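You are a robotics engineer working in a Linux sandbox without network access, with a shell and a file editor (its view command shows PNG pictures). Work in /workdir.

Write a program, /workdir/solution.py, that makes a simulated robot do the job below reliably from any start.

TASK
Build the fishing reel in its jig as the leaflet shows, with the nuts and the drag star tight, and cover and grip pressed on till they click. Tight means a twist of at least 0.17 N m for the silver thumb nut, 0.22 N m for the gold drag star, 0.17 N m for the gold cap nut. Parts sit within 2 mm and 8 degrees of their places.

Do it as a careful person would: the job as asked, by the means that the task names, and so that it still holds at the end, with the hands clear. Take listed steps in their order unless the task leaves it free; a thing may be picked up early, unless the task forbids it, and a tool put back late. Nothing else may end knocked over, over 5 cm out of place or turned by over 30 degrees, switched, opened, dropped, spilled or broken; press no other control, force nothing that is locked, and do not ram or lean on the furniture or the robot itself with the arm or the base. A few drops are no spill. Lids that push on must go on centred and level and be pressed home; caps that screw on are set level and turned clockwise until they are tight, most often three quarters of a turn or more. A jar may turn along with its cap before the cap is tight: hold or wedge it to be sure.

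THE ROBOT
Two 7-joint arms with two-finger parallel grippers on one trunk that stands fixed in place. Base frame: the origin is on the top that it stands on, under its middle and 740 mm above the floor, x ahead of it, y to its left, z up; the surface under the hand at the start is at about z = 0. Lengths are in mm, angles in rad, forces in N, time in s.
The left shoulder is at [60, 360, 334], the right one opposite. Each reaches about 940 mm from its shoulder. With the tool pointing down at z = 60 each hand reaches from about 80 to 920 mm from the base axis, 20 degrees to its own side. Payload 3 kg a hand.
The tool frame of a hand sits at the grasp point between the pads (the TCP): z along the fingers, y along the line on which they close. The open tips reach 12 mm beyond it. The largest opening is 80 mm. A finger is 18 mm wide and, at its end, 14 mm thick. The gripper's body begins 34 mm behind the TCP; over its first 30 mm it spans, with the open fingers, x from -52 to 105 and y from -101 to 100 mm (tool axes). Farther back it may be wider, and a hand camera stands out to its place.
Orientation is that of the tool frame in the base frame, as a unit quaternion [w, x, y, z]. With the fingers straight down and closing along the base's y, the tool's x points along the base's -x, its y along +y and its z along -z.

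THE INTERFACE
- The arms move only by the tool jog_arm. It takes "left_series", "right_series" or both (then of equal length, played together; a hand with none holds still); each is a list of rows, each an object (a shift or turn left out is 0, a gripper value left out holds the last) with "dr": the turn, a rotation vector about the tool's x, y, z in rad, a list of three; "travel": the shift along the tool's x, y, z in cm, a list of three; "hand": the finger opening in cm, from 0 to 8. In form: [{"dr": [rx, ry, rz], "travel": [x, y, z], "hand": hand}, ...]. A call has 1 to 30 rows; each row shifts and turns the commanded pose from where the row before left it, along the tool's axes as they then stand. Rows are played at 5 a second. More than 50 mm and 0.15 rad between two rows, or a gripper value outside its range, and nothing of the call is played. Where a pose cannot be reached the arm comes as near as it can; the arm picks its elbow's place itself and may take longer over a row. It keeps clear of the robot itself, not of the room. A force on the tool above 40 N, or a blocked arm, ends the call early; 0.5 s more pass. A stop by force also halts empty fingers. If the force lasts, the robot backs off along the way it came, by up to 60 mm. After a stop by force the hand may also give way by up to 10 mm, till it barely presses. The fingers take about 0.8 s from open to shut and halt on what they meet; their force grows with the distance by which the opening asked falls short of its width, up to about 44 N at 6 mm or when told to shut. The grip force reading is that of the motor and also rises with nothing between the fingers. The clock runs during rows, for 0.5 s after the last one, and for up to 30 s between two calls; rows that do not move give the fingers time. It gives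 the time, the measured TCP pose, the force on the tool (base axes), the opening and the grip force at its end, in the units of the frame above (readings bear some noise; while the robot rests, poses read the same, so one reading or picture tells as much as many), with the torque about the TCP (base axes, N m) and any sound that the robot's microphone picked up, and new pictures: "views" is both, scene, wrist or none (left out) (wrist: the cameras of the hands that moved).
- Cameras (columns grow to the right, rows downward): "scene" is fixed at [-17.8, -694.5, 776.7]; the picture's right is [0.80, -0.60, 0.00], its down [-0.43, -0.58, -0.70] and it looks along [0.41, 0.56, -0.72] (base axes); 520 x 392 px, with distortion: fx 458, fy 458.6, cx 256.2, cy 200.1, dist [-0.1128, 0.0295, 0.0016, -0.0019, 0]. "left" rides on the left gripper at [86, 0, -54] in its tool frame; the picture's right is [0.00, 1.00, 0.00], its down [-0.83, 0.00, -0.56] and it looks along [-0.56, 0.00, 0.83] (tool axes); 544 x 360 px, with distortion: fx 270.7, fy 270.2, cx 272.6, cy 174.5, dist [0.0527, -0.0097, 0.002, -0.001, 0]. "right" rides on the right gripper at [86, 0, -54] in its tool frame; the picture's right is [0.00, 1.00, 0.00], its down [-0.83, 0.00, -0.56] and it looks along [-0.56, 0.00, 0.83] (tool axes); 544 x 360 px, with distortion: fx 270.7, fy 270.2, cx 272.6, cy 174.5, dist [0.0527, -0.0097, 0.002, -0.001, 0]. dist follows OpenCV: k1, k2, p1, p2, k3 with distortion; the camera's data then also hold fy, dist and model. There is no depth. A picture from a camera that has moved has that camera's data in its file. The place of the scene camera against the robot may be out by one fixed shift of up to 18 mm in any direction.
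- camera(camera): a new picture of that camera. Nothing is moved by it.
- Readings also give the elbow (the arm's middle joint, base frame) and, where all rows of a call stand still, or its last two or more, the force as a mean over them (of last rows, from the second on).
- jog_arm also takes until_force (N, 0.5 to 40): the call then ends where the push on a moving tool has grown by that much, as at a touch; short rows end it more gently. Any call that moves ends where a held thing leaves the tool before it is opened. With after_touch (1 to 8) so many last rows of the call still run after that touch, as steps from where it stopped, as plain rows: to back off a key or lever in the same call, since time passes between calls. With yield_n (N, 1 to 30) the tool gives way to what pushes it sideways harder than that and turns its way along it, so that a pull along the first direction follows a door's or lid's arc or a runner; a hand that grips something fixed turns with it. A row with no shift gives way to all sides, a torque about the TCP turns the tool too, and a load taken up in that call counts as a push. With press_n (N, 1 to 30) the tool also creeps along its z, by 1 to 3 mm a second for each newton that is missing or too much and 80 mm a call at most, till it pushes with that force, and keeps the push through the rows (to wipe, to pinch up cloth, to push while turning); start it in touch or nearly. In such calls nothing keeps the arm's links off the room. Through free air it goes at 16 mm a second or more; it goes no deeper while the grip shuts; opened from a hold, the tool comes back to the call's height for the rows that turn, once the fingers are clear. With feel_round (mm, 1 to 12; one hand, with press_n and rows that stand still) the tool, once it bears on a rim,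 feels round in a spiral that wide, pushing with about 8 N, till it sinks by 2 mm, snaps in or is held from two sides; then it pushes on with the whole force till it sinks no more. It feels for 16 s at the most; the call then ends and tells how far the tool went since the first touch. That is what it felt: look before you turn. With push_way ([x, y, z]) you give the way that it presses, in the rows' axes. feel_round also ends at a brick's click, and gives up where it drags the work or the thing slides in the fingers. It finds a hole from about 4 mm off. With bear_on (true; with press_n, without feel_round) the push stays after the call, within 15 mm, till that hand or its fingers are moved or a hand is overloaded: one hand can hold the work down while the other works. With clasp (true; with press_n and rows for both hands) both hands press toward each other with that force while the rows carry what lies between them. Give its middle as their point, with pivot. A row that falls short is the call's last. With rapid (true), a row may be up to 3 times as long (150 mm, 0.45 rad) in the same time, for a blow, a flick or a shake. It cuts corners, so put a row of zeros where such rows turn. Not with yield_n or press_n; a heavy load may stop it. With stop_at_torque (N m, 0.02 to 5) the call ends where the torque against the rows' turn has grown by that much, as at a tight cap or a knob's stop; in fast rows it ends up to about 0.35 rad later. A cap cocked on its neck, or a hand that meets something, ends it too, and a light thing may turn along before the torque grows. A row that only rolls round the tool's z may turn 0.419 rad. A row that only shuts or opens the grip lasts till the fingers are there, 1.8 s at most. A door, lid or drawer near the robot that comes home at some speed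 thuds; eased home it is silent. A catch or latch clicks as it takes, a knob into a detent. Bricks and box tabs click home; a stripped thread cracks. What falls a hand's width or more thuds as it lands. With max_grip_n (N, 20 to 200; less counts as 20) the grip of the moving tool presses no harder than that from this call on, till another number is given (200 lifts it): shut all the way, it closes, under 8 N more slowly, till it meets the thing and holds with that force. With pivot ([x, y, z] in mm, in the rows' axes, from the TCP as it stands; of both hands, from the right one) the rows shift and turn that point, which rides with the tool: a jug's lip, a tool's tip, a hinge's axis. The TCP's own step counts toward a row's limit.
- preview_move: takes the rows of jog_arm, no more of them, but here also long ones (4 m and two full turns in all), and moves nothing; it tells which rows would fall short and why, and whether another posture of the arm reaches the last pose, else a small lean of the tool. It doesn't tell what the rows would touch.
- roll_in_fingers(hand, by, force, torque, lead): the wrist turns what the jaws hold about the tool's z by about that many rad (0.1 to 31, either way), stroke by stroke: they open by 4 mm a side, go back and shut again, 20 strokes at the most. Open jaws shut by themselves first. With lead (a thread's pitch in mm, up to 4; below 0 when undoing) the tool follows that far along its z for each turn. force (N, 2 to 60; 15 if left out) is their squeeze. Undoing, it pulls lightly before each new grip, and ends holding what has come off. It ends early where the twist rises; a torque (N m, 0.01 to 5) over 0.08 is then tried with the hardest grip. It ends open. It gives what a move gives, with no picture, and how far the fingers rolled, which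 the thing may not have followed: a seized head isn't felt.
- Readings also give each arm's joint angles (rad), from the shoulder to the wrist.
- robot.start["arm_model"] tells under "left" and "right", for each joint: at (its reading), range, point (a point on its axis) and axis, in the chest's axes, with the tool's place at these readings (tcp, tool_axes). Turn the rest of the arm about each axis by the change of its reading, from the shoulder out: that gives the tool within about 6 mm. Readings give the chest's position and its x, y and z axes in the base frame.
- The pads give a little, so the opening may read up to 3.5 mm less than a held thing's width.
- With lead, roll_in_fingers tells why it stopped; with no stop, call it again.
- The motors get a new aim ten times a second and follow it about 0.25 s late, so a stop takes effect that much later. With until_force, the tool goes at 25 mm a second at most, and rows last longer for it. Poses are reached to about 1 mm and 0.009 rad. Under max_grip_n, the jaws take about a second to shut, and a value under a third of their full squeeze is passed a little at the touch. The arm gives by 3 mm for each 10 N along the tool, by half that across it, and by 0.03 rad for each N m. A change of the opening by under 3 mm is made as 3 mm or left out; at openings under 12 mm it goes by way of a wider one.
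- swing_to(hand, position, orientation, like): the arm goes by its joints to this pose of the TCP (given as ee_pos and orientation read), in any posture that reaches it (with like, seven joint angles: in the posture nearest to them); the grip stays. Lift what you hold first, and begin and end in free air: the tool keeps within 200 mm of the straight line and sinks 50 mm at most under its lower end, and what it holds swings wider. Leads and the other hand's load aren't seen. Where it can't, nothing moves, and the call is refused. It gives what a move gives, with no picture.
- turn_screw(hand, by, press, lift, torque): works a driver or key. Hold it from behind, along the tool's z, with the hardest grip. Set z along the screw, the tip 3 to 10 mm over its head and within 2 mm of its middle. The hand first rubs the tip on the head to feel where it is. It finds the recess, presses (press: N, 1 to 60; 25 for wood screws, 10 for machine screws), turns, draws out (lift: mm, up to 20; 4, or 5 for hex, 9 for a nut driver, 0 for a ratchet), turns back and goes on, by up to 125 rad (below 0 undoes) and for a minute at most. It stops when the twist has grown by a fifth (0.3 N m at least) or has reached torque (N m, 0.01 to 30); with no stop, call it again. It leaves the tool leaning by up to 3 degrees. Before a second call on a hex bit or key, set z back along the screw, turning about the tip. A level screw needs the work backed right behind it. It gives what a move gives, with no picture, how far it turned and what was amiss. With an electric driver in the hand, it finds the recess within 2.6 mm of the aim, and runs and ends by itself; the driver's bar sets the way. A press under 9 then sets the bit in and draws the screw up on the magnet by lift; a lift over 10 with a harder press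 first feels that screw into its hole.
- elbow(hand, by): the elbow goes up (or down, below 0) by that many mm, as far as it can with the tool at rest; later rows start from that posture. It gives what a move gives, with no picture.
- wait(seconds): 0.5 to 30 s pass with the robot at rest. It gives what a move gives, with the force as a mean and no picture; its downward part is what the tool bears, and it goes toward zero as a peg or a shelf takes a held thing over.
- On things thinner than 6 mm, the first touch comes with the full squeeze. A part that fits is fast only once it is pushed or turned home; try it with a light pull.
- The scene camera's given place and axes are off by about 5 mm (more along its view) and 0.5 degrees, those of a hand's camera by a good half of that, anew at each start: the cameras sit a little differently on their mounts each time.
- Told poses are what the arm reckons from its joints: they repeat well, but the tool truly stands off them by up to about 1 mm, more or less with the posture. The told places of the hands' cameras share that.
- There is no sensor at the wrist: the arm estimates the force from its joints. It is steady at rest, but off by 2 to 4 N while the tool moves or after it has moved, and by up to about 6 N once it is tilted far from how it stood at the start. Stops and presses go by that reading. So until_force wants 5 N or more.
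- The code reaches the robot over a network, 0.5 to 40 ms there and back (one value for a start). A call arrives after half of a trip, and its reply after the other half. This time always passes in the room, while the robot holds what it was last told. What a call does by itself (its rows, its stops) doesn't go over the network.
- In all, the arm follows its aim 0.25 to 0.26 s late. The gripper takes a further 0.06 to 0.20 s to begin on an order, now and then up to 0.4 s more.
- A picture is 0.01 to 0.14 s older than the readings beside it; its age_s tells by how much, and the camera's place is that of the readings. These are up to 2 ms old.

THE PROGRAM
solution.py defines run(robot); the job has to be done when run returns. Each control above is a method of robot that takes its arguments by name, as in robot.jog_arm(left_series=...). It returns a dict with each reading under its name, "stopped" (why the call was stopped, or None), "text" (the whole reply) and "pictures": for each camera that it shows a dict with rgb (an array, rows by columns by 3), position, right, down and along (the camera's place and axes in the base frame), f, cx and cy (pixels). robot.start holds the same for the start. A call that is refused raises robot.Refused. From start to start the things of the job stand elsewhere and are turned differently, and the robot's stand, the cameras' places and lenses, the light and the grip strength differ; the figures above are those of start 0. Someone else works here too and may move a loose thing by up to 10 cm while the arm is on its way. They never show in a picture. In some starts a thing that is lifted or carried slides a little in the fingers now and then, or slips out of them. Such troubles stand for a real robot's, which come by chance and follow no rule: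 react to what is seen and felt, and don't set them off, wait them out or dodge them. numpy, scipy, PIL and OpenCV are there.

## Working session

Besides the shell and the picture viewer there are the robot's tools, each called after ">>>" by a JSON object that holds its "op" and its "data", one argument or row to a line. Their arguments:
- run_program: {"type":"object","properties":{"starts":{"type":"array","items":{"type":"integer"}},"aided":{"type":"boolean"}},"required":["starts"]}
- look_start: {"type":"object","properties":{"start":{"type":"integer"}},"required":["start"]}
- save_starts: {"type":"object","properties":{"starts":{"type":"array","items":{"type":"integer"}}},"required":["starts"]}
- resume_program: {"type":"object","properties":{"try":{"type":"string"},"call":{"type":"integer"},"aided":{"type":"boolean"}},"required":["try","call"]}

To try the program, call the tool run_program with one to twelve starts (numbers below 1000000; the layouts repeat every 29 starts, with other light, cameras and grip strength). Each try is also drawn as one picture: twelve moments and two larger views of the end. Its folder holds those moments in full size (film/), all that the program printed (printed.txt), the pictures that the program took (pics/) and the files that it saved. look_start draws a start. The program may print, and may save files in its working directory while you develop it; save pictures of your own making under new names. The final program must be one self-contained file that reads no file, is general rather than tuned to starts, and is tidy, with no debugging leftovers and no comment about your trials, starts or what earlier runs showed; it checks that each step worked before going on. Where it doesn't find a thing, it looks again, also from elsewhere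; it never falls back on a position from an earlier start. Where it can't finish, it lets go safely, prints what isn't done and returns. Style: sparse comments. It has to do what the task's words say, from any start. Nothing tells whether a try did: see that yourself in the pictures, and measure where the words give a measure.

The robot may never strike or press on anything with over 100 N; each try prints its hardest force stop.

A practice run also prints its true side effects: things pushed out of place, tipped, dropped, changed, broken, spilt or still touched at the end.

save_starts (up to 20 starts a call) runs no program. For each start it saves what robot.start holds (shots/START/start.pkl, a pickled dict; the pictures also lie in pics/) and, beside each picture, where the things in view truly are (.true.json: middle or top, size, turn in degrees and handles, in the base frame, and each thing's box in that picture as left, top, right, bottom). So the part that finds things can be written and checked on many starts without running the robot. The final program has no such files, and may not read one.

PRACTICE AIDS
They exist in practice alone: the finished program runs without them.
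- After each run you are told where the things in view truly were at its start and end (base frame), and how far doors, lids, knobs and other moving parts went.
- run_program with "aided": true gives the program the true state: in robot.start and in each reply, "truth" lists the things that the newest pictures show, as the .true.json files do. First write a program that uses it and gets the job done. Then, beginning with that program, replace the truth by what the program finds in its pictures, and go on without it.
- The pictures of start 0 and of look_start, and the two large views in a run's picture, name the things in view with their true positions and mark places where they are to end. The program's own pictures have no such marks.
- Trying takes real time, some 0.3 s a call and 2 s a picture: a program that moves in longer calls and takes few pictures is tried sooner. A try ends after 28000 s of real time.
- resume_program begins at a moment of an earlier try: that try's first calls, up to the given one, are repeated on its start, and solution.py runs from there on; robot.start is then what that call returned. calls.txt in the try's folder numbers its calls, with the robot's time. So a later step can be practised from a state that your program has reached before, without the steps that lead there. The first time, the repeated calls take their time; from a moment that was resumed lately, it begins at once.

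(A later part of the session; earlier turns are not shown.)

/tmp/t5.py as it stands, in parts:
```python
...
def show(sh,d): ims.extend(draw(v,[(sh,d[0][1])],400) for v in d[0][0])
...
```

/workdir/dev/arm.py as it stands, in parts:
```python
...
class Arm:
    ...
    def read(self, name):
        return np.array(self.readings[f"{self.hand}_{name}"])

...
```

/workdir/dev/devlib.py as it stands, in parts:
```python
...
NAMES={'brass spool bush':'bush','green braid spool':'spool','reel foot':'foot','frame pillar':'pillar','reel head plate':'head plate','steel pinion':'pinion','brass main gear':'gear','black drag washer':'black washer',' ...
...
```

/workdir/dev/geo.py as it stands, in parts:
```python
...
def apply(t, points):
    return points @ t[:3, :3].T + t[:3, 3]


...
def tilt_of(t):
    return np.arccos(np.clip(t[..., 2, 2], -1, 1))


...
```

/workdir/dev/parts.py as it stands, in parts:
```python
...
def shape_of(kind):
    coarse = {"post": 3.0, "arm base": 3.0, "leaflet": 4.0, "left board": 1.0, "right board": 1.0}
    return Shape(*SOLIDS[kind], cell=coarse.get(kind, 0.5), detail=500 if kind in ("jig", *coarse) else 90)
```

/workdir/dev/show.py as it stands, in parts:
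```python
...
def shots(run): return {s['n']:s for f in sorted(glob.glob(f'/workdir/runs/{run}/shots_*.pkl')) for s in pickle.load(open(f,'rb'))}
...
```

>>> {"op": "run_program", "data": {
  "starts": [0,2,4,8],
  "aided": true
}}

```text
start 0: the program ran to its end; ended at 420 s after 264 calls; force stops 0; side effects: boat spool is still touched; picture: runs/014_start0/film.png
truly, at the start (base frame, mm): green braid spool middle [347.0, 353.0, 56.0], turned 180.0 degrees; reel foot middle [232.0, 447.0, 13.0], turned 167.0 degrees; frame pillar middle [267.0, 255.0, 42.0], turned -95.0 degrees; frame pillar middle [262.0, 200.0, 42.0], turned -95.0 degrees; reel head plate middle [380.0, 201.0, 48.0], turned 68.0 degrees; steel pinion middle [321.0, -322.0, 16.0], turned 83.0 degrees; black drag washer middle [350.0, -140.0, 19.0], turned -90.0 degrees; steel drag washer middle [350.0, -210.0, 20.0], turned -90.0 degrees; black drag washer middle [350.0, -280.0, 19.0], turned -90.0 degrees; flanged drag sleeve middle [502.0, -337.0, 9.0], turned 18.0 degrees; crank arm middle [421.0, -356.0, 31.0], turned -129.0 degrees; silver thumb nut middle [221.0, 289.0, 9.0], turned 52.0 degrees; silver thumb nut middle [456.0, 398.0, 17.0], turned 108.0 degrees; black gear cover middle [412.0, -252.0, 23.0], turned -164.0 degrees; gold drag star middle [288.0, -422.0, 16.0], turned -4.0 degrees; gold cap nut middle [233.0, -307.0, 12.0], turned -104.0 degrees
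truly, at the end (base frame, mm): brass spool bush middle [287.0, -1.0, 35.0], turned -23.0 degrees; green braid spool middle [284.0, 1.0, 81.0], turned -171.0 degrees; reel head plate middle [380.0, 201.0, 48.0], turned 68.0 degrees; steel pinion middle [321.0, -322.0, 16.0], turned 83.0 degrees; black drag washer middle [350.0, -140.0, 19.0], turned -90.0 degrees; steel drag washer middle [350.0, -210.0, 20.0], turned -90.0 degrees; black drag washer middle [350.0, -280.0, 19.0], turned -90.0 degrees; flanged drag sleeve middle [502.0, -337.0, 9.0], turned 18.0 degrees; crank arm middle [421.0, -356.0, 31.0], turned -129.0 degrees; black gear cover middle [412.0, -252.0, 23.0], turned -164.0 degrees; gold drag star middle [288.0, -422.0, 16.0], turned -4.0 degrees; gold cap nut middle [233.0, -307.0, 12.0], turned -104.0 degrees; black crank grip middle [345.0, -90.0, 16.0], turned 110.0 degrees; reel tail plate middle [285.0, 0.0, 62.0], turned -90.0 degrees; parts board middle [339.0, 253.0, 17.0], turned -95.0 degrees; parts board middle [355.0, -265.0, 11.0], turned -90.0 degrees
end at step 1

start 2: the program ran to its end; ended at 650 s after 405 calls; force stops 0; side effects: none; picture: runs/014_start2/film.png
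truly, at the start (base frame, mm): brass spool bush middle [233.0, 311.0, 8.0], turned -142.0 degrees; green braid spool middle [503.0, 306.0, 46.0], turned -27.0 degrees; reel foot middle [352.0, 301.0, 23.0], turned 59.0 degrees; frame pillar middle [290.0, 242.0, 42.0], turned -89.0 degrees; frame pillar middle [291.0, 187.0, 42.0], turned -89.0 degrees; reel head plate middle [409.0, 152.0, 48.0], turned -89.0 degrees; steel pinion middle [146.0, -110.0, 6.0], turned 53.0 degrees; brass main gear middle [510.0, -441.0, 5.0], turned 46.0 degrees; black drag washer middle [350.0, -140.0, 19.0], turned -90.0 degrees; steel drag washer middle [350.0, -210.0, 20.0], turned -90.0 degrees; black drag washer middle [350.0, -280.0, 19.0], turned -90.0 degrees; flanged drag sleeve middle [185.0, -312.0, 9.0], turned 101.0 degrees; crank arm middle [433.0, -104.0, 25.0], turned -133.0 degrees; silver thumb nut middle [220.0, 126.0, 7.0], turned -68.0 degrees; silver thumb nut middle [332.0, 407.0, 17.0], turned 109.0 degrees; black gear cover middle [426.0, -5.0, 13.0], turned -144.0 degrees
truly, at the end (base frame, mm): green braid spool middle [285.0, 0.0, 70.0], turned 150.0 degrees; reel foot middle [330.0, -1.0, 60.0], turned 89.0 degrees; frame pillar middle [269.0, -41.0, 60.0], turned -17.0 degrees; reel head plate middle [286.0, 0.0, 129.0], turned -91.0 degrees; steel pinion middle [146.0, -110.0, 6.0], turned 53.0 degrees; brass main gear middle [510.0, -441.0, 5.0], turned 46.0 degrees; black drag washer middle [350.0, -140.0, 19.0], turned -90.0 degrees; steel drag washer middle [350.0, -210.0, 20.0], turned -90.0 degrees; black drag washer middle [350.0, -280.0, 19.0], turned -90.0 degrees; flanged drag sleeve middle [185.0, -312.0, 9.0], turned 101.0 degrees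; crank arm middle [433.0, -104.0, 25.0], turned -133.0 degrees; silver thumb nut middle [220.0, 126.0, 7.0], turned -68.0 degrees; silver thumb nut middle [332.0, 407.0, 17.0], turned 109.0 degrees; black gear cover middle [426.0, -5.0, 13.0], turned -144.0 degrees; gold drag star middle [291.0, -419.0, 16.0], turned -59.0 degrees; gold cap nut middle [321.0, -91.0, 7.0], turned 37.0 degrees
end at step 6

start 4: the program ran to its end; ended at 504 s after 259 calls; force stops 0; side effects: boat foot is still touched; picture: runs/014_start4/film.png
truly, at the start (base frame, mm): brass spool bush middle [274.0, 95.0, 9.0], turned -25.0 degrees; green braid spool middle [244.0, 456.0, 47.0], turned -1.0 degrees; reel foot middle [386.0, 508.0, 13.0], turned -47.0 degrees; frame pillar middle [283.0, 260.0, 42.0], turned -90.0 degrees; frame pillar middle [283.0, 205.0, 42.0], turned -90.0 degrees; reel head plate middle [155.0, 230.0, 38.0], turned 94.0 degrees; brass main gear middle [435.0, 28.0, 5.0], turned -8.0 degrees; black drag washer middle [350.0, -140.0, 19.0], turned -90.0 degrees; steel drag washer middle [350.0, -211.0, 20.0], turned -90.0 degrees; black drag washer middle [350.0, -280.0, 19.0], turned -90.0 degrees; flanged drag sleeve middle [304.0, -349.0, 19.0], turned -113.0 degrees; crank arm middle [307.0, -189.0, 25.0], turned 96.0 degrees; silver thumb nut middle [232.0, 368.0, 7.0], turned 159.0 degrees; silver thumb nut middle [323.0, 196.0, 17.0], turned -14.0 degrees; black gear cover middle [169.0, -262.0, 13.0], turned 22.0 degrees; gold drag star middle [111.0, -92.0, 6.0], turned 3.0 degrees
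truly, at the end (base frame, mm): green braid spool middle [285.0, 0.0, 70.0], turned 77.0 degrees; reel foot middle [386.0, 508.0, 57.0], turned -47.0 degrees; frame pillar middle [283.0, 260.0, 42.0], turned -90.0 degrees; frame pillar middle [283.0, 205.0, 42.0], turned -90.0 degrees; reel head plate middle [155.0, 230.0, 38.0], turned 94.0 degrees; brass main gear middle [435.0, 28.0, 5.0], turned -8.0 degrees; black drag washer middle [350.0, -140.0, 19.0], turned -90.0 degrees; steel drag washer middle [350.0, -211.0, 20.0], turned -90.0 degrees; black drag washer middle [350.0, -280.0, 19.0], turned -90.0 degrees; flanged drag sleeve middle [304.0, -349.0, 19.0], turned -113.0 degrees; crank arm middle [307.0, -189.0, 25.0], turned 96.0 degrees; silver thumb nut middle [232.0, 368.0, 7.0], turned 159.0 degrees; silver thumb nut middle [323.0, 196.0, 17.0], turned -14.0 degrees; black gear cover middle [169.0, -262.0, 13.0], turned 22.0 degrees; gold drag star middle [111.0, -92.0, 6.0], turned 3.0 degrees; gold cap nut middle [407.0, -59.0, 7.0], turned -163.0 degrees
end at step 2

start 8: the program ran to its end; ended at 540 s after 245 calls; force stops 0; side effects: none; picture: runs/014_start8/film.png
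truly, at the start (base frame, mm): brass spool bush middle [230.0, 252.0, 11.0], turned -87.0 degrees; green braid spool middle [362.0, 500.0, 47.0], turned 66.0 degrees; reel foot middle [278.0, 209.0, 23.0], turned 0.0 degrees; frame pillar middle [283.0, 310.0, 42.0], turned -90.0 degrees; frame pillar middle [283.0, 255.0, 42.0], turned -90.0 degrees; reel head plate middle [586.0, 446.0, 38.0], turned -174.0 degrees; steel pinion middle [330.0, -342.0, 16.0], turned -56.0 degrees; brass main gear middle [75.0, -37.0, 5.0], turned -83.0 degrees; black drag washer middle [358.0, -98.0, 19.0], turned -89.0 degrees; steel drag washer middle [359.0, -168.0, 20.0], turned -89.0 degrees; black drag washer middle [359.0, -238.0, 19.0], turned -89.0 degrees; flanged drag sleeve middle [214.0, -389.0, 9.0], turned -13.0 degrees; crank arm middle [499.0, -280.0, 15.0], turned -18.0 degrees; silver thumb nut middle [223.0, 400.0, 7.0], turned 65.0 degrees; silver thumb nut middle [294.0, 378.0, 17.0], turned 95.0 degrees; black gear cover middle [131.0, 64.0, 13.0], turned -5.0 degrees
truly, at the end (base frame, mm): brass spool bush middle [420.0, -9.0, 11.0], turned -146.0 degrees; green braid spool middle [362.0, 500.0, 47.0], turned 66.0 degrees; reel foot middle [278.0, 209.0, 23.0], turned 0.0 degrees; frame pillar middle [283.0, 310.0, 42.0], turned -90.0 degrees; frame pillar middle [283.0, 255.0, 42.0], turned -90.0 degrees; reel head plate middle [586.0, 446.0, 38.0], turned -174.0 degrees; brass main gear middle [75.0, -37.0, 5.0], turned -83.0 degrees; black drag washer middle [358.0, -98.0, 19.0], turned -89.0 degrees; steel drag washer middle [359.0, -168.0, 20.0], turned -89.0 degrees; black drag washer middle [359.0, -238.0, 19.0], turned -89.0 degrees; flanged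 drag sleeve middle [214.0, -389.0, 9.0], turned -13.0 degrees; crank arm middle [499.0, -280.0, 15.0], turned -18.0 degrees; silver thumb nut middle [223.0, 400.0, 7.0], turned 65.0 degrees; silver thumb nut middle [294.0, 378.0, 17.0], turned 95.0 degrees; black gear cover middle [131.0, 64.0, 13.0], turned -5.0 degrees; gold drag star middle [188.0, -221.0, 6.0], turned -93.0 degrees
end at step 0
```

```bash
cd /workdir; for k in 2 0 4 8; do echo "--- $k"; grep -v '^  File\|^    \S\|^     ' runs/014_start$k/log.txt | cut -c1-250; done
```

```text
--- 2
mat ((0.00 -599.71) (695.63 600.29)) jig (284.63 0.29) missing ()
== call 92 step 0 t 170.70 real 369.99
plan bush (232.51 310.98 8.06) 0.00 True 4.23 right drop 0.00 hold (-3.00 0.00 20.70) lean -8.00 cpu 24.22
pick bush shift (-0.90 -0.25 0.02) tilt 0.00 q (0.75 1.00) (0.33 0.27 0.53)
  gap 21.10 22 19.60 (-0.31 0.19 0.03) (-1.40 0.20 1.00) None
  in hand (((-0.27 0.17 -0.05) 0.26) ((-2.84 0.06 1.83) -0.86)) (0.73 0.78) gap 21.10
  in hand (((-0.20 0.04 -0.07) -0.14) ((-1.87 0.01 1.17) -0.49)) (0.93 0.91) gap 21.10
   px 0.57
  host jig (-0.20 0.12 0.49) (-0.01 0.02 0.04) (0.43)
  in hand (((-0.01 -0.02 -0.19) 0.02) ((-1.28 -0.02 0.76) -0.33)) (0.93 0.88) gap 21.10
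   px 0.41
== call 116 entry 0 t 233.00 real 499.89
   lower -0.61 (-1.00 -1.00 0.20)  
  inserted (-0.03 0.31 2.39) drop 0.00
  check (0.78 0.15 0.24) (0.04 -0.59 -0.12) (0.73 2.00) 0.54 best 0 (((1.57 -0.41 28.51) (22.00 22.00 16.00)))
== call 126 step 1 t 248.30 real 524.88
plan spool (502.13 306.77 46.81) 8.78 True 0.17 left drop 0.00 hold (0.00 0.00 87.50) lean 15.00 cpu 0.46
pick spool shift (0.87 -0.14 -0.16) tilt 8.72 q (0.68 1.81) (0.27 0.31 0.31 0.30 0.34)
  gap 6.30 6.20 36.80 (-0.26 0.31 0.20) (1.90 0.10 2.50) None
  in hand (((0.14 -0.15 -0.14) -0.08) ((0.77 -0.10 0.34) -0.72)) (0.62 0.56) gap 6.30
  in hand (((-0.06 0.38 -0.01) -0.21) ((1.49 0.08 3.20) -2.39)) (0.65 0.56) gap 6.30
   px 1.13
  host jig (0.64 0.10 0.04) (-0.04 0.03 -0.32) (0.47 0.46)
  in hand (((0.03 0.23 0.01) -0.26) ((0.99 0.15 4.08) -2.33)) (0.64 0.56) gap 6.30
   px 0.82
== call 156 entry 1 t 294.90 real 617.08
   lower 0.16 (1.50 -0.10 -0.40)  
  inserted (0.20 0.08 3.16) drop 0.00
  check (-0.15 0.27 0.03) (0.15 -0.19 -0.19) (0.73 1.89) 0.27 best -1 (((-0.07 -0.51 69.48) (71.00 71.00 92.00)))
== call 165 step 2 t 309.90 real 639.53
TROUBLE the cap was moved
plan foot (351.72 300.59 22.97) 90.00 True 2.26 left drop 34.00 hold (-3.00 0.00 58.50) lean 60.00 cpu 0.97
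pick foot shift (0.73 -0.63 0.24) tilt 90.00 q (0.57 1.77) (0.35 0.17 0.45 0.27 0.31)
  gap 56.60 57 19.80 (0.15 0.05 0.13) (0.40 -0.20 1.00) None
  in hand (((-0.08 0.17 -0.08) 0.12) ((-5.11 0.12 2.87) 0.05)) (0.37 0.44) gap 56.60
  in hand (((0.48 -0.03 -0.07) -0.16) ((0.03 -0.21 0.61) -0.55)) (0.64 0.65) gap 56.60
   px 0.44
  host jig (0.24 0.60 -0.05) (0.01 0.01 -0.05) (0.48 0.27)
  in hand (((0.78 -0.20 -0.12) 0.40) ((-0.17 -0.07 1.29) -0.35)) (0.65 0.68) gap 56.60
   px 1.47
  in hand (((-0.04 -0.12 0.07) -0.69) ((-0.03 -0.11 0.17) -0.81)) (0.69 0.68) gap 56.60
   px 0.93
== call 220 entry 2 t 399.10 real 797.48
   lower 0.77 (0.70 0.40 0.20)  
  inserted (-0.11 -0.54 34.77) drop 34.00
  check (-1.22 -0.37 1.01) (0.08 0.90 0.24) (0.42 1.78) 0.30 best 2 (((44.69 -1.11 59.53) (92.00 26.00 64.00)))
== call 232 step 3 t 417.60 real 838.12
plan pillar (289.31 242.54 41.99) 0.00 True 0.96 right drop 0.00 hold (6.00 0.00 52.50) lean 15.00 cpu 2.64
pick pillar shift (-0.17 -0.59 0.19) tilt 0.00 q (0.51 2.00) (0.17 0.43 0.41 0.40)
  gap 12.60 13 17.90 (-0.00 -0.13 0.50) (-0.50 -0.10 1.30) None
  in hand (((-0.04 -0.09 0.20) 0.65) ((-0.53 -0.04 -1.11) 0.53)) (0.43 0.59) gap 12.60
  in hand (((-0.07 -0.10 0.29) -0.25) ((1.02 -0.05 -0.28) -0.91)) (0.78 0.74) gap 12.60
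   px 0.66
  host jig (-0.14 -1.27 -0.16) (-0.08 0.02 0.18) (0.46 0.38)
  in hand (((-0.02 -0.16 0.38) -0.05) ((-0.75 -0.15 0.96) 0.30)) (0.77 0.79) gap 12.60
   px 0.98
== call 256 entry 3 t 450.50 real 904.28
   lower -0.92 (-1.40 -0.60 -1.10)  
  inserted (0.31 0.42 2.08) drop 0.00
  check (-0.57 -0.02 80.61) (0.56 0.43 -0.08) (0.31 1.14) 0.19 best 79 (((-15.17 42.16 59.69) (13.00 13.00 64.00)))
== call 265 step 4 t 470.40 real 948.01
plan pillar (290.86 187.31 42.05) 0.00 True 1.14 right drop 10.00 hold (-3.00 0.00 57.00) lean 15.00 cpu 3.29
pick pillar shift (-0.36 -0.14 0.19) tilt 0.00 q (0.36 2.00) (0.36 0.35 0.22 0.27)
  gap 12.90 13 20.80 (0.02 -0.31 0.67) (-0.60 0.50 0.80) None
  in hand (((0.01 0.27 0.10) -0.81) ((-1.41 0.33 -0.36) 0.86)) (0.43 0.62) gap 12.90
  in hand (((0.06 -0.61 -0.26) -0.83) ((-2.98 -0.39 3.11) 8.37)) (0.60 0.45) gap 12.90
   px 2.07
  host jig (-0.49 0.51 0.24) (-0.04 0.02 0.10) (0.41 0.31)
  in hand (((-0.12 0.34 0.13) 0.99) ((-1.26 0.34 0.78) 1.49)) (0.64 0.67) gap 12.90
   px 1.47
  in hand (((-0.10 -0.02 0.05) -0.16) ((0.86 -0.01 -0.47) -0.57)) (0.68 0.64) gap 12.90
   px 0.19
== call 291 entry 4 t 507.90 real 1029.94
   lower 1.64 (-0.10 -0.70 0.20)  
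   lower 1.64 (-0.40 -0.80 -0.70)  
   lower 1.04 (0.10 -0.50 -0.70)  
   lower 1.14 (-0.30 -0.60 -0.90)  
   lower 0.74 (-0.40 -0.90 -1.20)  
  inserted (-0.26 0.03 10.74) drop 10.00
  check (-0.94 -0.20 1.51) (0.12 0.11 0.62) (0.26 1.04) 0.49 best 1 (((-14.68 41.65 59.45) (13.00 13.00 64.00)) ((-15.68 -41.35 59.45) (13.00 13.00 64.00)))
== call 308 step 5 t 534.70 real 1097.83
plan head plate (408.43 151.98 47.17) 0.00 True 0.06 left drop 0.00 hold (-25.00 0.00 45.00) lean 15.00 cpu 0.59
pick head plate shift (-0.02 0.25 0.08) tilt 0.00 q (0.58 1.98) (0.32 0.39 0.20 0.21)
  gap 11.80 12 17.00 (-0.65 -0.24 -0.02) (2.80 0.70 1.20) None
  in hand (((-0.20 0.17 -0.05) 0.19) ((-3.77 0.26 5.96) 1.62)) (0.22 0.30) gap 11.80
  in hand (((0.24 -0.16 -0.33) -0.28) ((-2.52 -0.08 2.70) 2.85)) (0.46 0.49) gap 11.80
   px 3.57
  host jig (0.34 0.26 -0.42) (-0.00 0.00 -0.20) (0.55 0.63)
  in hand (((0.24 -0.07 -0.15) -0.20) ((-1.24 -0.11 2.60) 1.22)) (0.43 0.48) gap 11.80
   px 3.40
  in hand (((-0.04 0.03 0.12) -0.07) ((0.65 0.02 -0.68) -1.03)) (0.42 0.39) gap 11.80
   px 0.44
== call 337 entry 5 t 572.60 real 1177.87
   lower 12.90 (2.70 -0.90 0.60) stopped in row 7 (left hand): the force on the tool changed  
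   felt 5 (-1.26 -1.03) (-0.30 0.70 3.30)
   lower 11.00 (-0.20 -1.30 3.20) stopped in row 3 (left hand): the force on the tool changed  
   felt 18 (-1.96 -0.33) (3.20 1.20 2.80)
   lower 9.70 (-0.10 -0.60 0.40) stopped in row 3 (left hand): the force on the tool changed  
   felt nothing
  inserted (3.44 -0.63 13.10) drop 0.00
  check (-0.04 0.01 0.56) (0.16 -0.25 -0.40) (0.79 1.89) 0.31 best 0 (((0.98 -0.61 128.87) (104.00 104.00 75.00)))
--- 0
mat ((0.00 -599.02) (699.29 597.98)) jig (285.29 0.98) missing ()
== call 150 step 0 t 248.00 real 497.45
plan bush (209.77 -128.90 8.03) 0.00 True 3.43 left drop 0.00 hold (-3.00 0.00 20.70) lean -8.00 cpu 20.68
pick bush shift (0.00 -0.22 -0.03) tilt 0.00 q (0.77 2.00) (0.27 0.37 0.44 0.27)
  gap 21.10 22 17.30 (-0.07 0.56 -0.10) (0.80 0.20 0.00) None
  in hand (((-0.15 0.01 -0.32) 1.85) ((-6.20 0.01 5.04) -3.82)) (0.58 0.60) gap 21.10
  in hand (((0.01 -0.08 0.38) -2.23) ((-4.74 -0.01 3.86) -4.74)) (0.65 0.81) gap 21.10
   px 2.53
  host jig (-0.54 -0.92 -0.33) (-0.06 0.04 0.15) (0.37 0.38)
  in hand (((-0.01 0.10 -0.64) 2.01) ((-2.49 0.08 1.26) 1.42)) (0.73 0.72) gap 21.10
   px 0.65
== call 180 entry 0 t 308.60 real 617.51
   lower 0.73 (0.00 1.00 -0.40)  
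  inserted (-0.07 -0.40 3.73) drop 0.00
  check (-0.01 0.16 -2.09) (0.26 -0.26 0.15) (0.48 2.00) 0.20 best -2 (((1.25 -0.06 34.33) (22.00 22.00 16.00)))
== call 190 step 1 t 323.60 real 642.50
plan spool (346.74 353.91 55.91) 0.00 True 1.19 right drop 0.00 hold (0.00 0.00 87.50) lean 15.00 cpu 1.38
pick spool shift (0.20 0.55 0.23) tilt 0.00 q (0.76 1.75) (0.35 0.30 0.23 0.35)
  gap 6.80 6.20 21.70 (-0.66 0.06 -0.51) (-0.40 -0.80 0.10) None
  in hand (((-0.06 -0.05 -0.15) -0.03) ((-0.06 -0.05 -0.12) -0.05)) (0.70 0.70) gap 6.80
  in hand (((-0.80 0.01 0.75) 0.35) ((-0.73 -0.00 0.91) 0.24)) (0.72 0.71) gap 6.80
   px 0.70
  host jig (0.04 1.14 -0.26) (0.05 0.00 -0.19) (0.41 0.40)
  in hand (((-0.25 0.12 -0.20) 0.84) ((-0.59 0.12 1.13) 0.62)) (0.69 0.71) gap 6.80
   px 1.17
== call 216 entry 1 t 366.60 real 726.55
   lower 11.58 (-0.20 -1.20 -1.80) stopped in row 5 (right hand): the force on the tool changed 
   felt 19 (-2.09 -0.99) (-0.20 1.70 2.30)
   lower 9.38 (0.90 -0.30 -0.30) stopped in row 3 (right hand): the force on the tool changed 
   felt nothing
  inserted (2.71 0.41 11.68) drop 0.00
TROUBLE the spool does not go in
Traceback (most recent call last):
<run_path>.Trouble: the spool does not go in

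During handling of the above exception, another exception occurred:

Traceback (most recent call last):
<run_path>.Trouble: still held

--- 4
mat ((0.00 -600.01) (695.73 596.99)) jig (284.73 -0.01) missing ()
== call 92 step 0 t 175.90 real 381.46
TROUBLE the pillar was moved
plan bush (274.02 94.95 9.25) 12.09 True 4.77 right drop 0.00 hold (-3.00 0.00 20.70) lean -8.00 cpu 28.77
pick bush shift (-0.11 0.77 0.41) tilt 12.18 q (0.81 2.00) (0.37 0.36 0.25 0.53 0.42)
  gap 21.20 22 18.30 (-0.07 -0.04 -0.32) (1.70 -0.70 0.90) None
  in hand (((-0.10 -0.01 -0.84) 0.17) ((-4.34 -0.02 2.56) -2.09)) (0.74 0.75) gap 21.20
  in hand (((-0.10 0.14 0.53) -0.29) ((-4.82 0.25 4.23) -2.31)) (0.71 0.91) gap 20.90
   px 1.64
  host jig (0.13 -0.10 0.15) (0.02 0.03 -0.09) (0.35 0.36)
  in hand (((0.24 -0.14 -0.28) 0.44) ((-1.95 -0.09 1.56) -0.54)) (0.81 0.79) gap 20.90
   px 0.38
== call 145 entry 0 t 290.40 real 606.53
   lower 0.92 (-0.90 -0.30 3.80)  
  inserted (-0.95 0.40 3.92) drop 0.00
  check (0.13 0.25 0.09) (-0.10 -0.91 0.05) (0.74 2.00) 0.43 best 0 (((0.14 0.12 28.85) (22.00 22.00 16.00)))
== call 155 step 1 t 305.80 real 631.22
plan spool (244.69 455.97 46.88) 9.26 True 3.17 right drop 0.00 hold (0.00 0.00 89.00) lean 30.00 cpu 4.52
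TROUBLE the head plate was moved
plan spool (244.92 456.01 46.99) 9.38 True 3.33 right drop 0.00 hold (0.00 0.00 89.00) lean 30.00 cpu 4.16
pick spool shift (-0.41 0.64 0.44) tilt 9.23 q (0.72 1.83) (0.23 0.32 0.27 0.39 0.16)
  gap 6.70 6.20 21.90 (-0.16 -0.00 0.39) (-0.10 1.30 1.90) None
  in hand (((-0.47 0.13 0.49) 0.23) ((-0.43 0.10 0.86) 0.06)) (0.56 0.55) gap 6.70
  in hand (((-0.15 0.17 -0.16) -0.10) ((-0.40 0.17 -0.09) 0.04)) (0.61 0.62) gap 6.70
   px 0.66
  host jig (0.14 0.31 -0.07) (0.00 0.00 0.03) (0.56)
  in hand (((0.12 0.15 -0.22) 0.01) ((0.33 0.17 0.09) -0.25)) (0.62 0.61) gap 6.70
   px 0.33
== call 217 entry 1 t 433.30 real 864.75
   lower -0.18 (0.40 -0.50 -1.50)  
  inserted (-0.17 -0.03 2.82) drop 0.00
  check (-0.56 -0.26 0.24) (-0.08 -0.13 0.29) (0.76 1.90) 0.26 best 0 (((-0.01 -0.19 69.92) (71.00 71.00 92.00)))
== call 226 step 2 t 448.70 real 891.48
plan foot (386.06 507.63 13.00) 90.00 False 4.71 left drop 0.00 hold (-6.00 0.00 51.00) lean -30.00 cpu 11.11
pick foot shift (-0.70 0.09 0.15) tilt 90.00 q (0.89 1.00) (0.22 0.22 0.30 0.56)
  gap 56.60 57 19.40 (0.36 0.24 0.28) (-0.90 -3.00 1.50) None
  in hand (((-0.11 0.03 0.11) -0.38) ((-0.72 0.01 0.35) 0.47)) (0.90 0.89) gap 56.60
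TROUBLE swing_to was refused: it found no way there; nothing moved
Traceback (most recent call last):
<run_path>.Trouble: swing_to was refused: it found no way there; nothing moved

During handling of the above exception, another exception occurred:

Traceback (most recent call last):
<run_path>.Trouble: still held

--- 8
mat ((0.00 -550.15) (699.05 646.85)) jig (285.05 49.85) missing ()
== call 92 step 0 t 169.20 real 360.47
TROUBLE the bush was not where it had been seen
plan bush (230.24 252.71 10.11) 91.26 False 5.41 right drop 0.00 hold (-9.00 0.00 13.20) lean -75.00 cpu 36.11
pick bush shift (-0.14 -0.36 0.62) tilt 91.25 q (0.67 2.00) (0.28 0.33 0.42 0.37 0.28)
TROUBLE the right arm did not get through: out of reach
plan bush (230.08 252.12 10.31) 90.69 False 5.39 right drop 0.00 hold (-6.00 0.00 11.70) lean -90.00 cpu 31.59
TROUBLE the pillar was moved
plan bush (230.21 252.17 10.14) 90.99 False 5.37 right drop 0.00 hold (-6.00 0.00 11.70) lean -90.00 cpu 29.03
TROUBLE the pillar was moved
plan bush (230.15 252.18 10.48) 90.75 False 5.38 right drop 0.00 hold (-6.00 0.00 11.70) lean -90.00 cpu 30.37
TROUBLE the pillar was moved
plan bush (230.29 252.15 10.51) 91.11 False 5.32 right drop 0.00 hold (-9.00 0.00 13.20) lean -75.00 cpu 33.88
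pick bush shift (-0.14 0.08 0.43) tilt 90.20 q (0.68 2.00) (0.34 0.45 0.35 0.48 0.30)
  gap 20.80 22 17.70 (-0.13 0.21 -0.15) (1.80 1.20 -0.20) None
  in hand (((0.02 0.01 -0.16) 0.27) ((-5.83 0.18 3.42) -0.21)) (0.35 0.40) gap 20.80
  in hand (((0.06 -0.24 0.13) -0.70) ((-1.98 -0.18 0.88) 2.76)) (0.70 0.72) gap 20.80
   px 0.63
Traceback (most recent call last):
<run_path>.Trouble: the bush is not in place
```

```bash
cd /workdir; cat > /tmp/t24.py <<'EOF'
exec(open('/workdir/dev/show.py').read())
for run in sys.argv[1:]:
    S=shots(run); last=None
    for n,s in S.items():
        if s['load']:
            k,lp=s['load']; 
            if last!=k or not S[n-1]['load']: lp0=lp
            last=k; P=s['tool']@lp0; m=apply(P,shape_of(k).middle)
            T=[t for t in s['truth'] if NAMES.get(t['name'])==k]
            if T:
                t=min(T,key=lambda t:np.linalg.norm(t['centre']-m)); d=t['centre']-m
                print(run[-7:],n,k,[x for x,_ in s['notes']],'world',d,'tool',d@s['tool'][:3,:3],'tilt',t['tilt'],round(np.degrees(tilt_of(P)),1),'gap',s['gap'])
EOF
python3 /tmp/t24.py 012_start0 014_start0 014_start2 014_start4 014_start8; grep -B3 -A1 refused runs/014_start*/trace.txt | cut -c1-330
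```

```text
_start0 41 bush ['grasped'] world [ 0.9 -0.1  0. ] tool [ 0.1 -0.9 -0. ] tilt 0 0.0 gap 20.7
_start0 42 bush ['host'] world [0.6 0.1 0.3] tool [ 0.5 -0.1 -0.4] tilt 0 0.3 gap 20.7
_start0 43 bush ['hover', 'host'] world [ 0.2  0.1 -0.5] tool [ 0.2 -0.1  0.5] tilt 0 0.2 gap 20.7
_start0 44 bush ['entry'] world [ 0.7 -0.4  0.1] tool [ 0.7  0.4 -0.2] tilt 0 0.1 gap 20.7
_start0 45 bush ['inserted'] world [ 0.7 -0.  -0.4] tool [0.7 0.  0.3] tilt 1 0.3 gap 20.7
_start0 58 spool ['grasped'] world [-0.3 -0.5 -0.3] tool [ 0.3 -0.4  0.4] tilt 1 0.0 gap 6.5
_start0 59 spool ['host'] world [ 1.9 -0.1 -4.8] tool [0.6 0.1 5.1] tilt 1 0.3 gap 6.4
_start0 60 spool ['hover', 'host'] world [ 1.  -0.5 -4.3] tool [-0.1  0.5  4.4] tilt 1 0.0 gap 6.4
_start0 61 spool ['entry'] world [ 1.  -0.7 -4.2] tool [-0.1  0.7  4.3] tilt 1 0.0 gap 6.4
_start0 62 spool ['inserted'] world [ 0.2 -1.4 -4.1] tool [-0.8  1.4  4. ] tilt 0 0.1 gap 6.4
_start0 64 bush ['held'] world [0.7 0.5 0. ] tool [ 0.1 -0.9 -0. ] tilt 0 0.0 gap 21.1
_start0 65 bush ['host'] world [-0.4 -0.4 -0.3] tool [-0.3  0.4  0.3] tilt 0 0.1 gap 21.1
_start0 66 bush ['held', 'host'] world [-0.2  0.1 -0.4] tool [-0.2 -0.1  0.4] tilt 0 0.2 gap 21.1
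_start0 67 bush ['held'] world [-0.   0.2  0.2] tool [-0.  -0.2 -0.2] tilt 5 4.7 gap 21.1
_start0 74 spool ['held'] world [-0.  -1.7 -0.1] tool [-0.5 -1.7  0. ] tilt 0 0.0 gap 6.8
_start0 75 spool ['host'] world [ 0.8 -1.  -0.9] tool [-1.  -1.   0.7] tilt 0 0.2 gap 6.8
_start0 76 spool ['held', 'host'] world [ 0.1 -0.6 -1.6] tool [-0.5 -0.6  1.5] tilt 0 0.2 gap 6.8
_start0 77 spool ['held'] world [-0.3 -0.8 -1.5] tool [-0.1 -0.8  1.6] tilt 1 0.2 gap 6.8
_start2 39 bush ['held'] world [ 1.4 -0.6 -0.1] tool [ 1.4  0.6 -0.1] tilt 0 0.0 gap 21.1
_start2 40 bush ['held', 'host'] world [ 1.1 -0.5  0.3] tool [ 1.   0.5 -0.5] tilt 0 0.3 gap 21.1
_start2 41 bush ['held'] world [ 1.3 -0.8 -0.5] tool [1.3 0.8 0.3] tilt 0 0.2 gap 21.1
_start2 49 spool ['held'] world [-0.   0.7 -0.7] tool [-0.1 -0.7  0.6] tilt 9 8.7 gap 6.3
_start2 50 spool ['host'] world [ 0.3  0.4 -0.2] tool [-0.4  0.4  0.1] tilt 1 0.1 gap 6.3
_start2 51 spool ['held', 'host'] world [ 0.5 -0.6  0.1] tool [-0.5 -0.6 -0.2] tilt 1 0.1 gap 6.3
_start2 52 spool ['held'] world [ 0.7 -0.7 -0. ] tool [-0.7 -0.7 -0.2] tilt 1 0.1 gap 6.3
_start2 66 foot ['held'] world [-0.4  0.1 -0.2] tool [-0.2  0.1  0.4] tilt 90 90.0 gap 56.6
_start2 67 foot ['host'] world [ 0.4 -0.1 -1.6] tool [-1.2  0.1  1.1] tilt 179 0.2 gap 56.6
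_start2 68 foot ['held', 'host'] world [ 0.7  0.1 -0.8] tool [-0.3 -0.1  1. ] tilt 179 0.1 gap 56.6
_start2 69 foot ['held'] world [ 0.8  0.1 -0.7] tool [-0.2 -0.1  1.1] tilt 179 0.0 gap 56.6
_start2 70 foot ['held'] world [ 0.9 -0.3 -0.7] tool [-0.1  0.3  1.1] tilt 179 0.5 gap 56.6
_start2 77 pillar ['held'] world [ 0.9 -0.7 -0.2] tool [-0.9 -0.6 -0.1] tilt 1 0.0 gap 12.6
_start2 78 pillar ['host'] world [ 0.7  0.1 -0.3] tool [ 0.1 -0.7  0.3] tilt 1 0.2 gap 12.6
_start2 79 pillar ['held', 'host'] world [ 0.3 -0.3 -0.7] tool [ 0.2 -0.2  0.8] tilt 0 0.1 gap 12.6
_start2 80 pillar ['held'] world [ 0.9 -0.4 -0.8] tool [ 0.4 -0.7  0.9] tilt 0 0.2 gap 12.6
_start2 87 pillar ['held'] world [ 0.5  0.1 -0.2] tool [-0.5  0.1  0.1] tilt 0 0.0 gap 12.9
_start2 88 pillar ['host'] world [ 0.8 -0.3 -0.1] tool [ 0.  -0.8  0.1] tilt 0 0.2 gap 12.9
_start2 89 pillar ['held', 'host'] world [ 0.7 -0.2 -0.2] tool [-0.1 -0.8  0.2] tilt 0 0.2 gap 12.9
_start2 90 pillar ['held'] world [ 0.5 -0.4 -0.5] tool [ 0.1 -0.6  0.5] tilt 1 0.8 gap 12.9
_start2 91 pillar ['held'] world [ 0.5  0.4 -0.6] tool [-0.7 -0.3  0.5] tilt 0 0.3 gap 12.9
_start2 98 head plate ['held'] world [ 1.7 -2.5  0.7] tool [ 0.5  3.  -0.6] tilt 0 0.0 gap 11.8
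_start2 99 head plate ['host'] world [ 1.4 -2.5  0.1] tool [0.5 2.8 0.1] tilt 0 0.3 gap 11.8
_start2 100 head plate ['held', 'host'] world [ 1.1 -2.7  0.3] tool [ 0.2  2.9 -0.2] tilt 0 0.2 gap 11.8
_start2 101 head plate ['held'] world [ 1.5 -2.8  0.4] tool [ 0.5  3.1 -0.3] tilt 3 2.8 gap 11.8
_start2 102 head plate ['held'] world [ 0.8 -2.4  0.7] tool [ 0.   2.6 -0.7] tilt 4 4.1 gap 11.8
_start4 47 bush ['held'] world [ 0.1 -0.7 -0.7] tool [-0.7 -0.2  0.6] tilt 12 12.2 gap 21.2
_start4 48 bush ['host'] world [-0.7 -0.1 -0.4] tool [-0.7  0.1  0.5] tilt 2 0.1 gap 20.9
_start4 49 bush ['held', 'host'] world [-0.2 -0.2 -0.9] tool [-0.1  0.2  0.9] tilt 2 0.1 gap 20.9
_start4 50 bush ['held'] world [-0.8 -0.5 -1. ] tool [-0.7  0.5  1. ] tilt 3 2.5 gap 20.9
_start4 66 spool ['held'] world [ 0.4  0.3 -0.4] tool [0.1 0.5 0.5] tilt 10 9.2 gap 6.7
_start4 67 spool ['held', 'host'] world [ 0.3 -0.2 -0.9] tool [-0.7 -0.2  0.6] tilt 0 0.3 gap 6.7
_start4 68 spool ['held'] world [-0.1  0.  -0.5] tool [-0.2  0.   0.4] tilt 0 0.2 gap 6.7
_start4 75 foot ['held'] world [ 1.4  0.5 -0.2] tool [0.6 0.6 1.3] tilt 90 90.0 gap 56.6
_start8 76 bush ['held'] world [-0.2 -0.   0.1] tool [-0.1 -0.  -0.1] tilt 90 90.2 gap 20.8
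_start8 77 bush ['held'] world [ 0.5  0.6 -0.2] tool [-0.3 -0.7  0.2] tilt 90 90.0 gap 20.8
runs/014_start2/trace.txt-93 173.9 left swing_to {'position': '(499.91 375.56 444.15)', 'like': '(0.02 -0.45 -0.05 2.26 -0.01 1.22 -1.60)'} -> (499.40 376.10 444.20) q (0.01 -0.45 -0.04 2.27 -0.01 1.22 -1.59) F (0.10 2.30 -1.50) gap 79.9  
runs/014_start2/trace.txt-94 176.8 left swing_to {'position': '(320.00 360.00 660.00)', 'like': '(-0.00 -0.70 0.00 1.83 -0.00 2.01 -0.00)'} -> (319.90 359.70 660.20) q (0.00 -0.70 0.00 1.83 -0.00 2.01 0.00) F (2.90 -1.70 0.20) gap 79.9  
runs/014_start2/trace.txt-95 178.6 right swing_to {'position': '(496.79 -20.18 468.89)', 'like': '(0.65 -0.05 -0.00 1.79 0.06 1.37 -0.44)'} -> (496.60 -19.50 469.10) q (0.63 -0.05 0.01 1.78 0.06 1.38 -0.45) F (-1.50 0.30 -0.40) gap 79.9  
runs/014_start2/trace.txt:  refused right swing_to (241.43 296.61 141.31) like (1.29 0.60 -0.00 1.74 0.11 0.74 -0.88) from (0.63 -0.05 0.01 1.78 0.06 1.38 -0.45) swing_to was refused: it found no way there; nothing moved
runs/014_start2/trace.txt:  refused right swing_to (247.54 302.72 141.31) like (1.28 0.64 -0.00 1.66 0.13 0.83 -1.43) from (0.63 -0.05 0.01 1.78 0.06 1.38 -0.45) swing_to was refused: it found no way there; nothing moved
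runs/014_start2/trace.txt-96 180.6 right swing_to {'position': '(251.24 279.62 134.80)', 'like': '(1.30 0.54 -0.04 1.91 0.56 0.53 -1.29)'} -> (250.40 279.90 134.30) q (1.33 0.54 -0.07 1.91 0.59 0.53 -1.31) F (0.60 1.20 -0.10) gap 79.9  
--
runs/014_start2/trace.txt-99 185.2 right swing_to {'position': '(250.39 321.08 90.58)', 'like': '(1.24 0.96 0.00 1.19 0.23 1.26 0.62)'} -> (250.50 321.50 90.30) q (1.25 0.96 -0.02 1.18 0.25 1.27 0.61) F (0.10 0.70 -0.80) gap 79.9  
runs/014_start2/trace.txt-101 212.6 right jog_arm {'right_series': 1, 'max_grip_n': '20'} -> (250.40 320.70 90.40) q (1.25 0.96 -0.02 1.19 0.25 1.26 0.61) F (0.30 0.80 -0.70) gap 35.9  
runs/014_start2/trace.txt-102 214.2 right swing_to {'position': '(237.08 272.46 140.53)', 'like': '(1.26 0.70 -0.02 1.51 0.25 1.20 0.59)'} -> (236.80 272.10 140.90) q (1.25 0.69 -0.01 1.52 0.25 1.20 0.59) F (0.30 0.30 -2.10) gap 35.9  
runs/014_start2/trace.txt:  refused right swing_to (185.51 261.02 75.76) like (1.34 0.63 0.01 1.85 0.20 0.70 -1.96) from (1.25 0.69 -0.01 1.52 0.25 1.20 0.59) swing_to was refused: it found no way there; nothing moved
runs/014_start2/trace.txt-103 218.4 right swing_to {'position': '(235.51 311.02 65.76)', 'like': '(1.29 0.81 -0.00 1.55 0.19 0.83 -1.99)'} -> (235.00 310.80 66.50) q (1.25 0.81 0.05 1.55 0.13 0.82 -1.97) F (-1.20 -0.10 -0.40) gap 35.9  
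--
runs/014_start2/trace.txt-106 221.7 right jog_arm {'right_series': 4, 'until_force': '8'} -> (234.30 310.50 20.70) q (1.24 0.90 0.06 1.52 0.12 0.76 -1.98) F (-1.30 0.10 0.90) gap 35.9  
runs/014_start2/trace.txt-107 223.0 right jog_arm {'right_series': 1, 'max_grip_n': '20'} -> (234.30 310.60 20.80) q (1.24 0.90 0.06 1.52 0.12 0.76 -1.98) F (-1.40 0.20 1.00) gap 21.1  
runs/014_start2/trace.txt-109 224.4 right jog_arm {'right_series': 4} -> (234.30 310.40 65.80) q (1.23 0.81 0.07 1.56 0.11 0.82 -1.96) F (-0.70 -0.10 -0.60) gap 21.1  
runs/014_start2/trace.txt:  refused right swing_to (234.26 310.34 195.45) like (1.23 0.60 0.07 1.55 0.11 1.03 -1.94) from (1.23 0.81 0.07 1.56 0.11 0.82 -1.96) swing_to was refused: it found no way there; nothing moved
runs/014_start2/trace.txt-110 225.8 right swing_to {'position': '(234.26 310.34 195.45)', 'like': '(1.23 0.60 0.07 1.55 0.11 1.03 -1.94)'} -> (234.60 310.30 195.20) q (1.20 0.61 0.10 1.55 0.09 1.03 -1.92) F (-2.10 -0.50 0.50) gap 21.1  
--
runs/014_start4/trace.txt-208 417.0 right jog_arm {'right_series': 1, 'max_grip_n': '20'} -> (243.50 463.50 89.70) q (0.90 1.38 0.90 0.89 -0.88 0.86 -3.36) F (-0.10 1.30 1.90) gap 6.7  
runs/014_start4/trace.txt-210 418.5 right jog_arm {'right_series': 4} -> (243.50 463.30 134.80) q (0.88 1.30 0.92 0.94 -0.85 0.90 -3.34) F (1.10 -1.10 -1.30) gap 6.7  
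runs/014_start4/trace.txt-211 420.8 right swing_to {'position': '(253.56 418.46 256.22)', 'like': '(0.63 1.08 1.13 1.24 -0.90 1.01 -3.26)'} -> (253.50 418.50 256.50) q (0.64 1.06 1.10 1.24 -0.87 0.99 -3.27) F (0.70 0.40 -0.60) gap 6.7  
runs/014_start4/trace.txt:  refused right swing_to (289.74 248.58 185.04) like (0.75 0.65 0.54 1.59 -0.25 1.19 -1.29) from (0.64 1.06 1.10 1.24 -0.87 0.99 -3.27) swing_to was refused: it found no way there; nothing moved
runs/014_start4/trace.txt-212 424.8 right swing_to {'position': '(311.08 215.26 218.60)', 'like': '(0.73 0.52 0.51 1.67 -0.26 1.23 -1.31)'} -> (310.90 214.60 218.90) q (0.72 0.52 0.52 1.67 -0.27 1.23 -1.31) F (-0.50 -0.30 -1.70) gap 6.7  
--
runs/014_start4/trace.txt-245 489.1 left swing_to {'position': '(397.03 443.02 193.68)', 'like': '(-0.65 -0.37 0.72 2.85 -0.80 0.77 0.67)'} -> (396.70 443.20 193.70) q (-0.65 -0.37 0.71 2.86 -0.81 0.76 0.68) F (0.40 0.60 -0.70) gap 71.1  
runs/014_start4/trace.txt-246 490.8 left swing_to {'position': '(395.02 443.03 170.50)', 'like': '(-0.15 -0.25 0.22 2.93 -1.48 0.84 0.20)'} -> (395.10 443.10 169.90) q (-0.14 -0.24 0.21 2.93 -1.49 0.84 0.21) F (-0.60 -1.30 0.20) gap 71.1  
runs/014_start4/trace.txt-247 492.4 left swing_to {'position': '(397.24 419.59 130.47)', 'like': '(0.36 -0.12 -0.28 3.00 -2.17 0.91 -0.27)'} -> (397.70 419.70 130.00) q (0.33 -0.12 -0.26 3.00 -2.17 0.91 -0.27) F (-2.50 -0.90 -1.20) gap 71.1  
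runs/014_start4/trace.txt:  refused left swing_to (397.24 419.59 80.47) like (1.25 0.30 -1.03 2.90 -2.19 0.78 0.10) from (0.33 -0.12 -0.26 3.00 -2.17 0.91 -0.27) swing_to was refused: it found no way there; nothing moved
runs/014_start4/trace.txt-248 494.2 left swing_to {'position': '(398.08 449.92 84.69)', 'like': '(0.79 0.11 -0.83 2.90 -2.39 0.77 -0.04)'} -> (398.40 450.20 84.30) q (0.72 0.11 -0.76 2.90 -2.40 0.78 -0.04) F (-2.40 -1.70 -1.70) gap 71.1  
--
runs/014_start4/trace.txt-253 500.6 left jog_arm {'left_series': 4, 'until_force': '8'} -> (372.10 494.90 26.00) q (1.01 0.71 -0.82 2.83 -2.49 0.80 0.61) F (0.20 -2.20 -1.20) gap 71.1  
runs/014_start4/trace.txt-254 501.9 left jog_arm {'left_series': 1, 'max_grip_n': '20'} -> (372.00 494.80 25.80) q (1.01 0.71 -0.82 2.83 -2.49 0.80 0.61) F (-0.90 -3.00 1.50) gap 56.6  
runs/014_start4/trace.txt-256 503.4 left jog_arm {'left_series': 4} -> (371.70 494.70 70.60) q (1.19 0.53 -1.09 2.91 -2.53 0.74 0.46) F (-1.70 -0.40 -3.90) gap 56.6  
runs/014_start4/trace.txt:  refused left swing_to (371.81 494.30 120.50) like (1.61 0.71 -1.46 2.93 -2.66 0.48 0.66) from (1.19 0.53 -1.09 2.91 -2.53 0.74 0.46) swing_to was refused: it found no way there; nothing moved
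```

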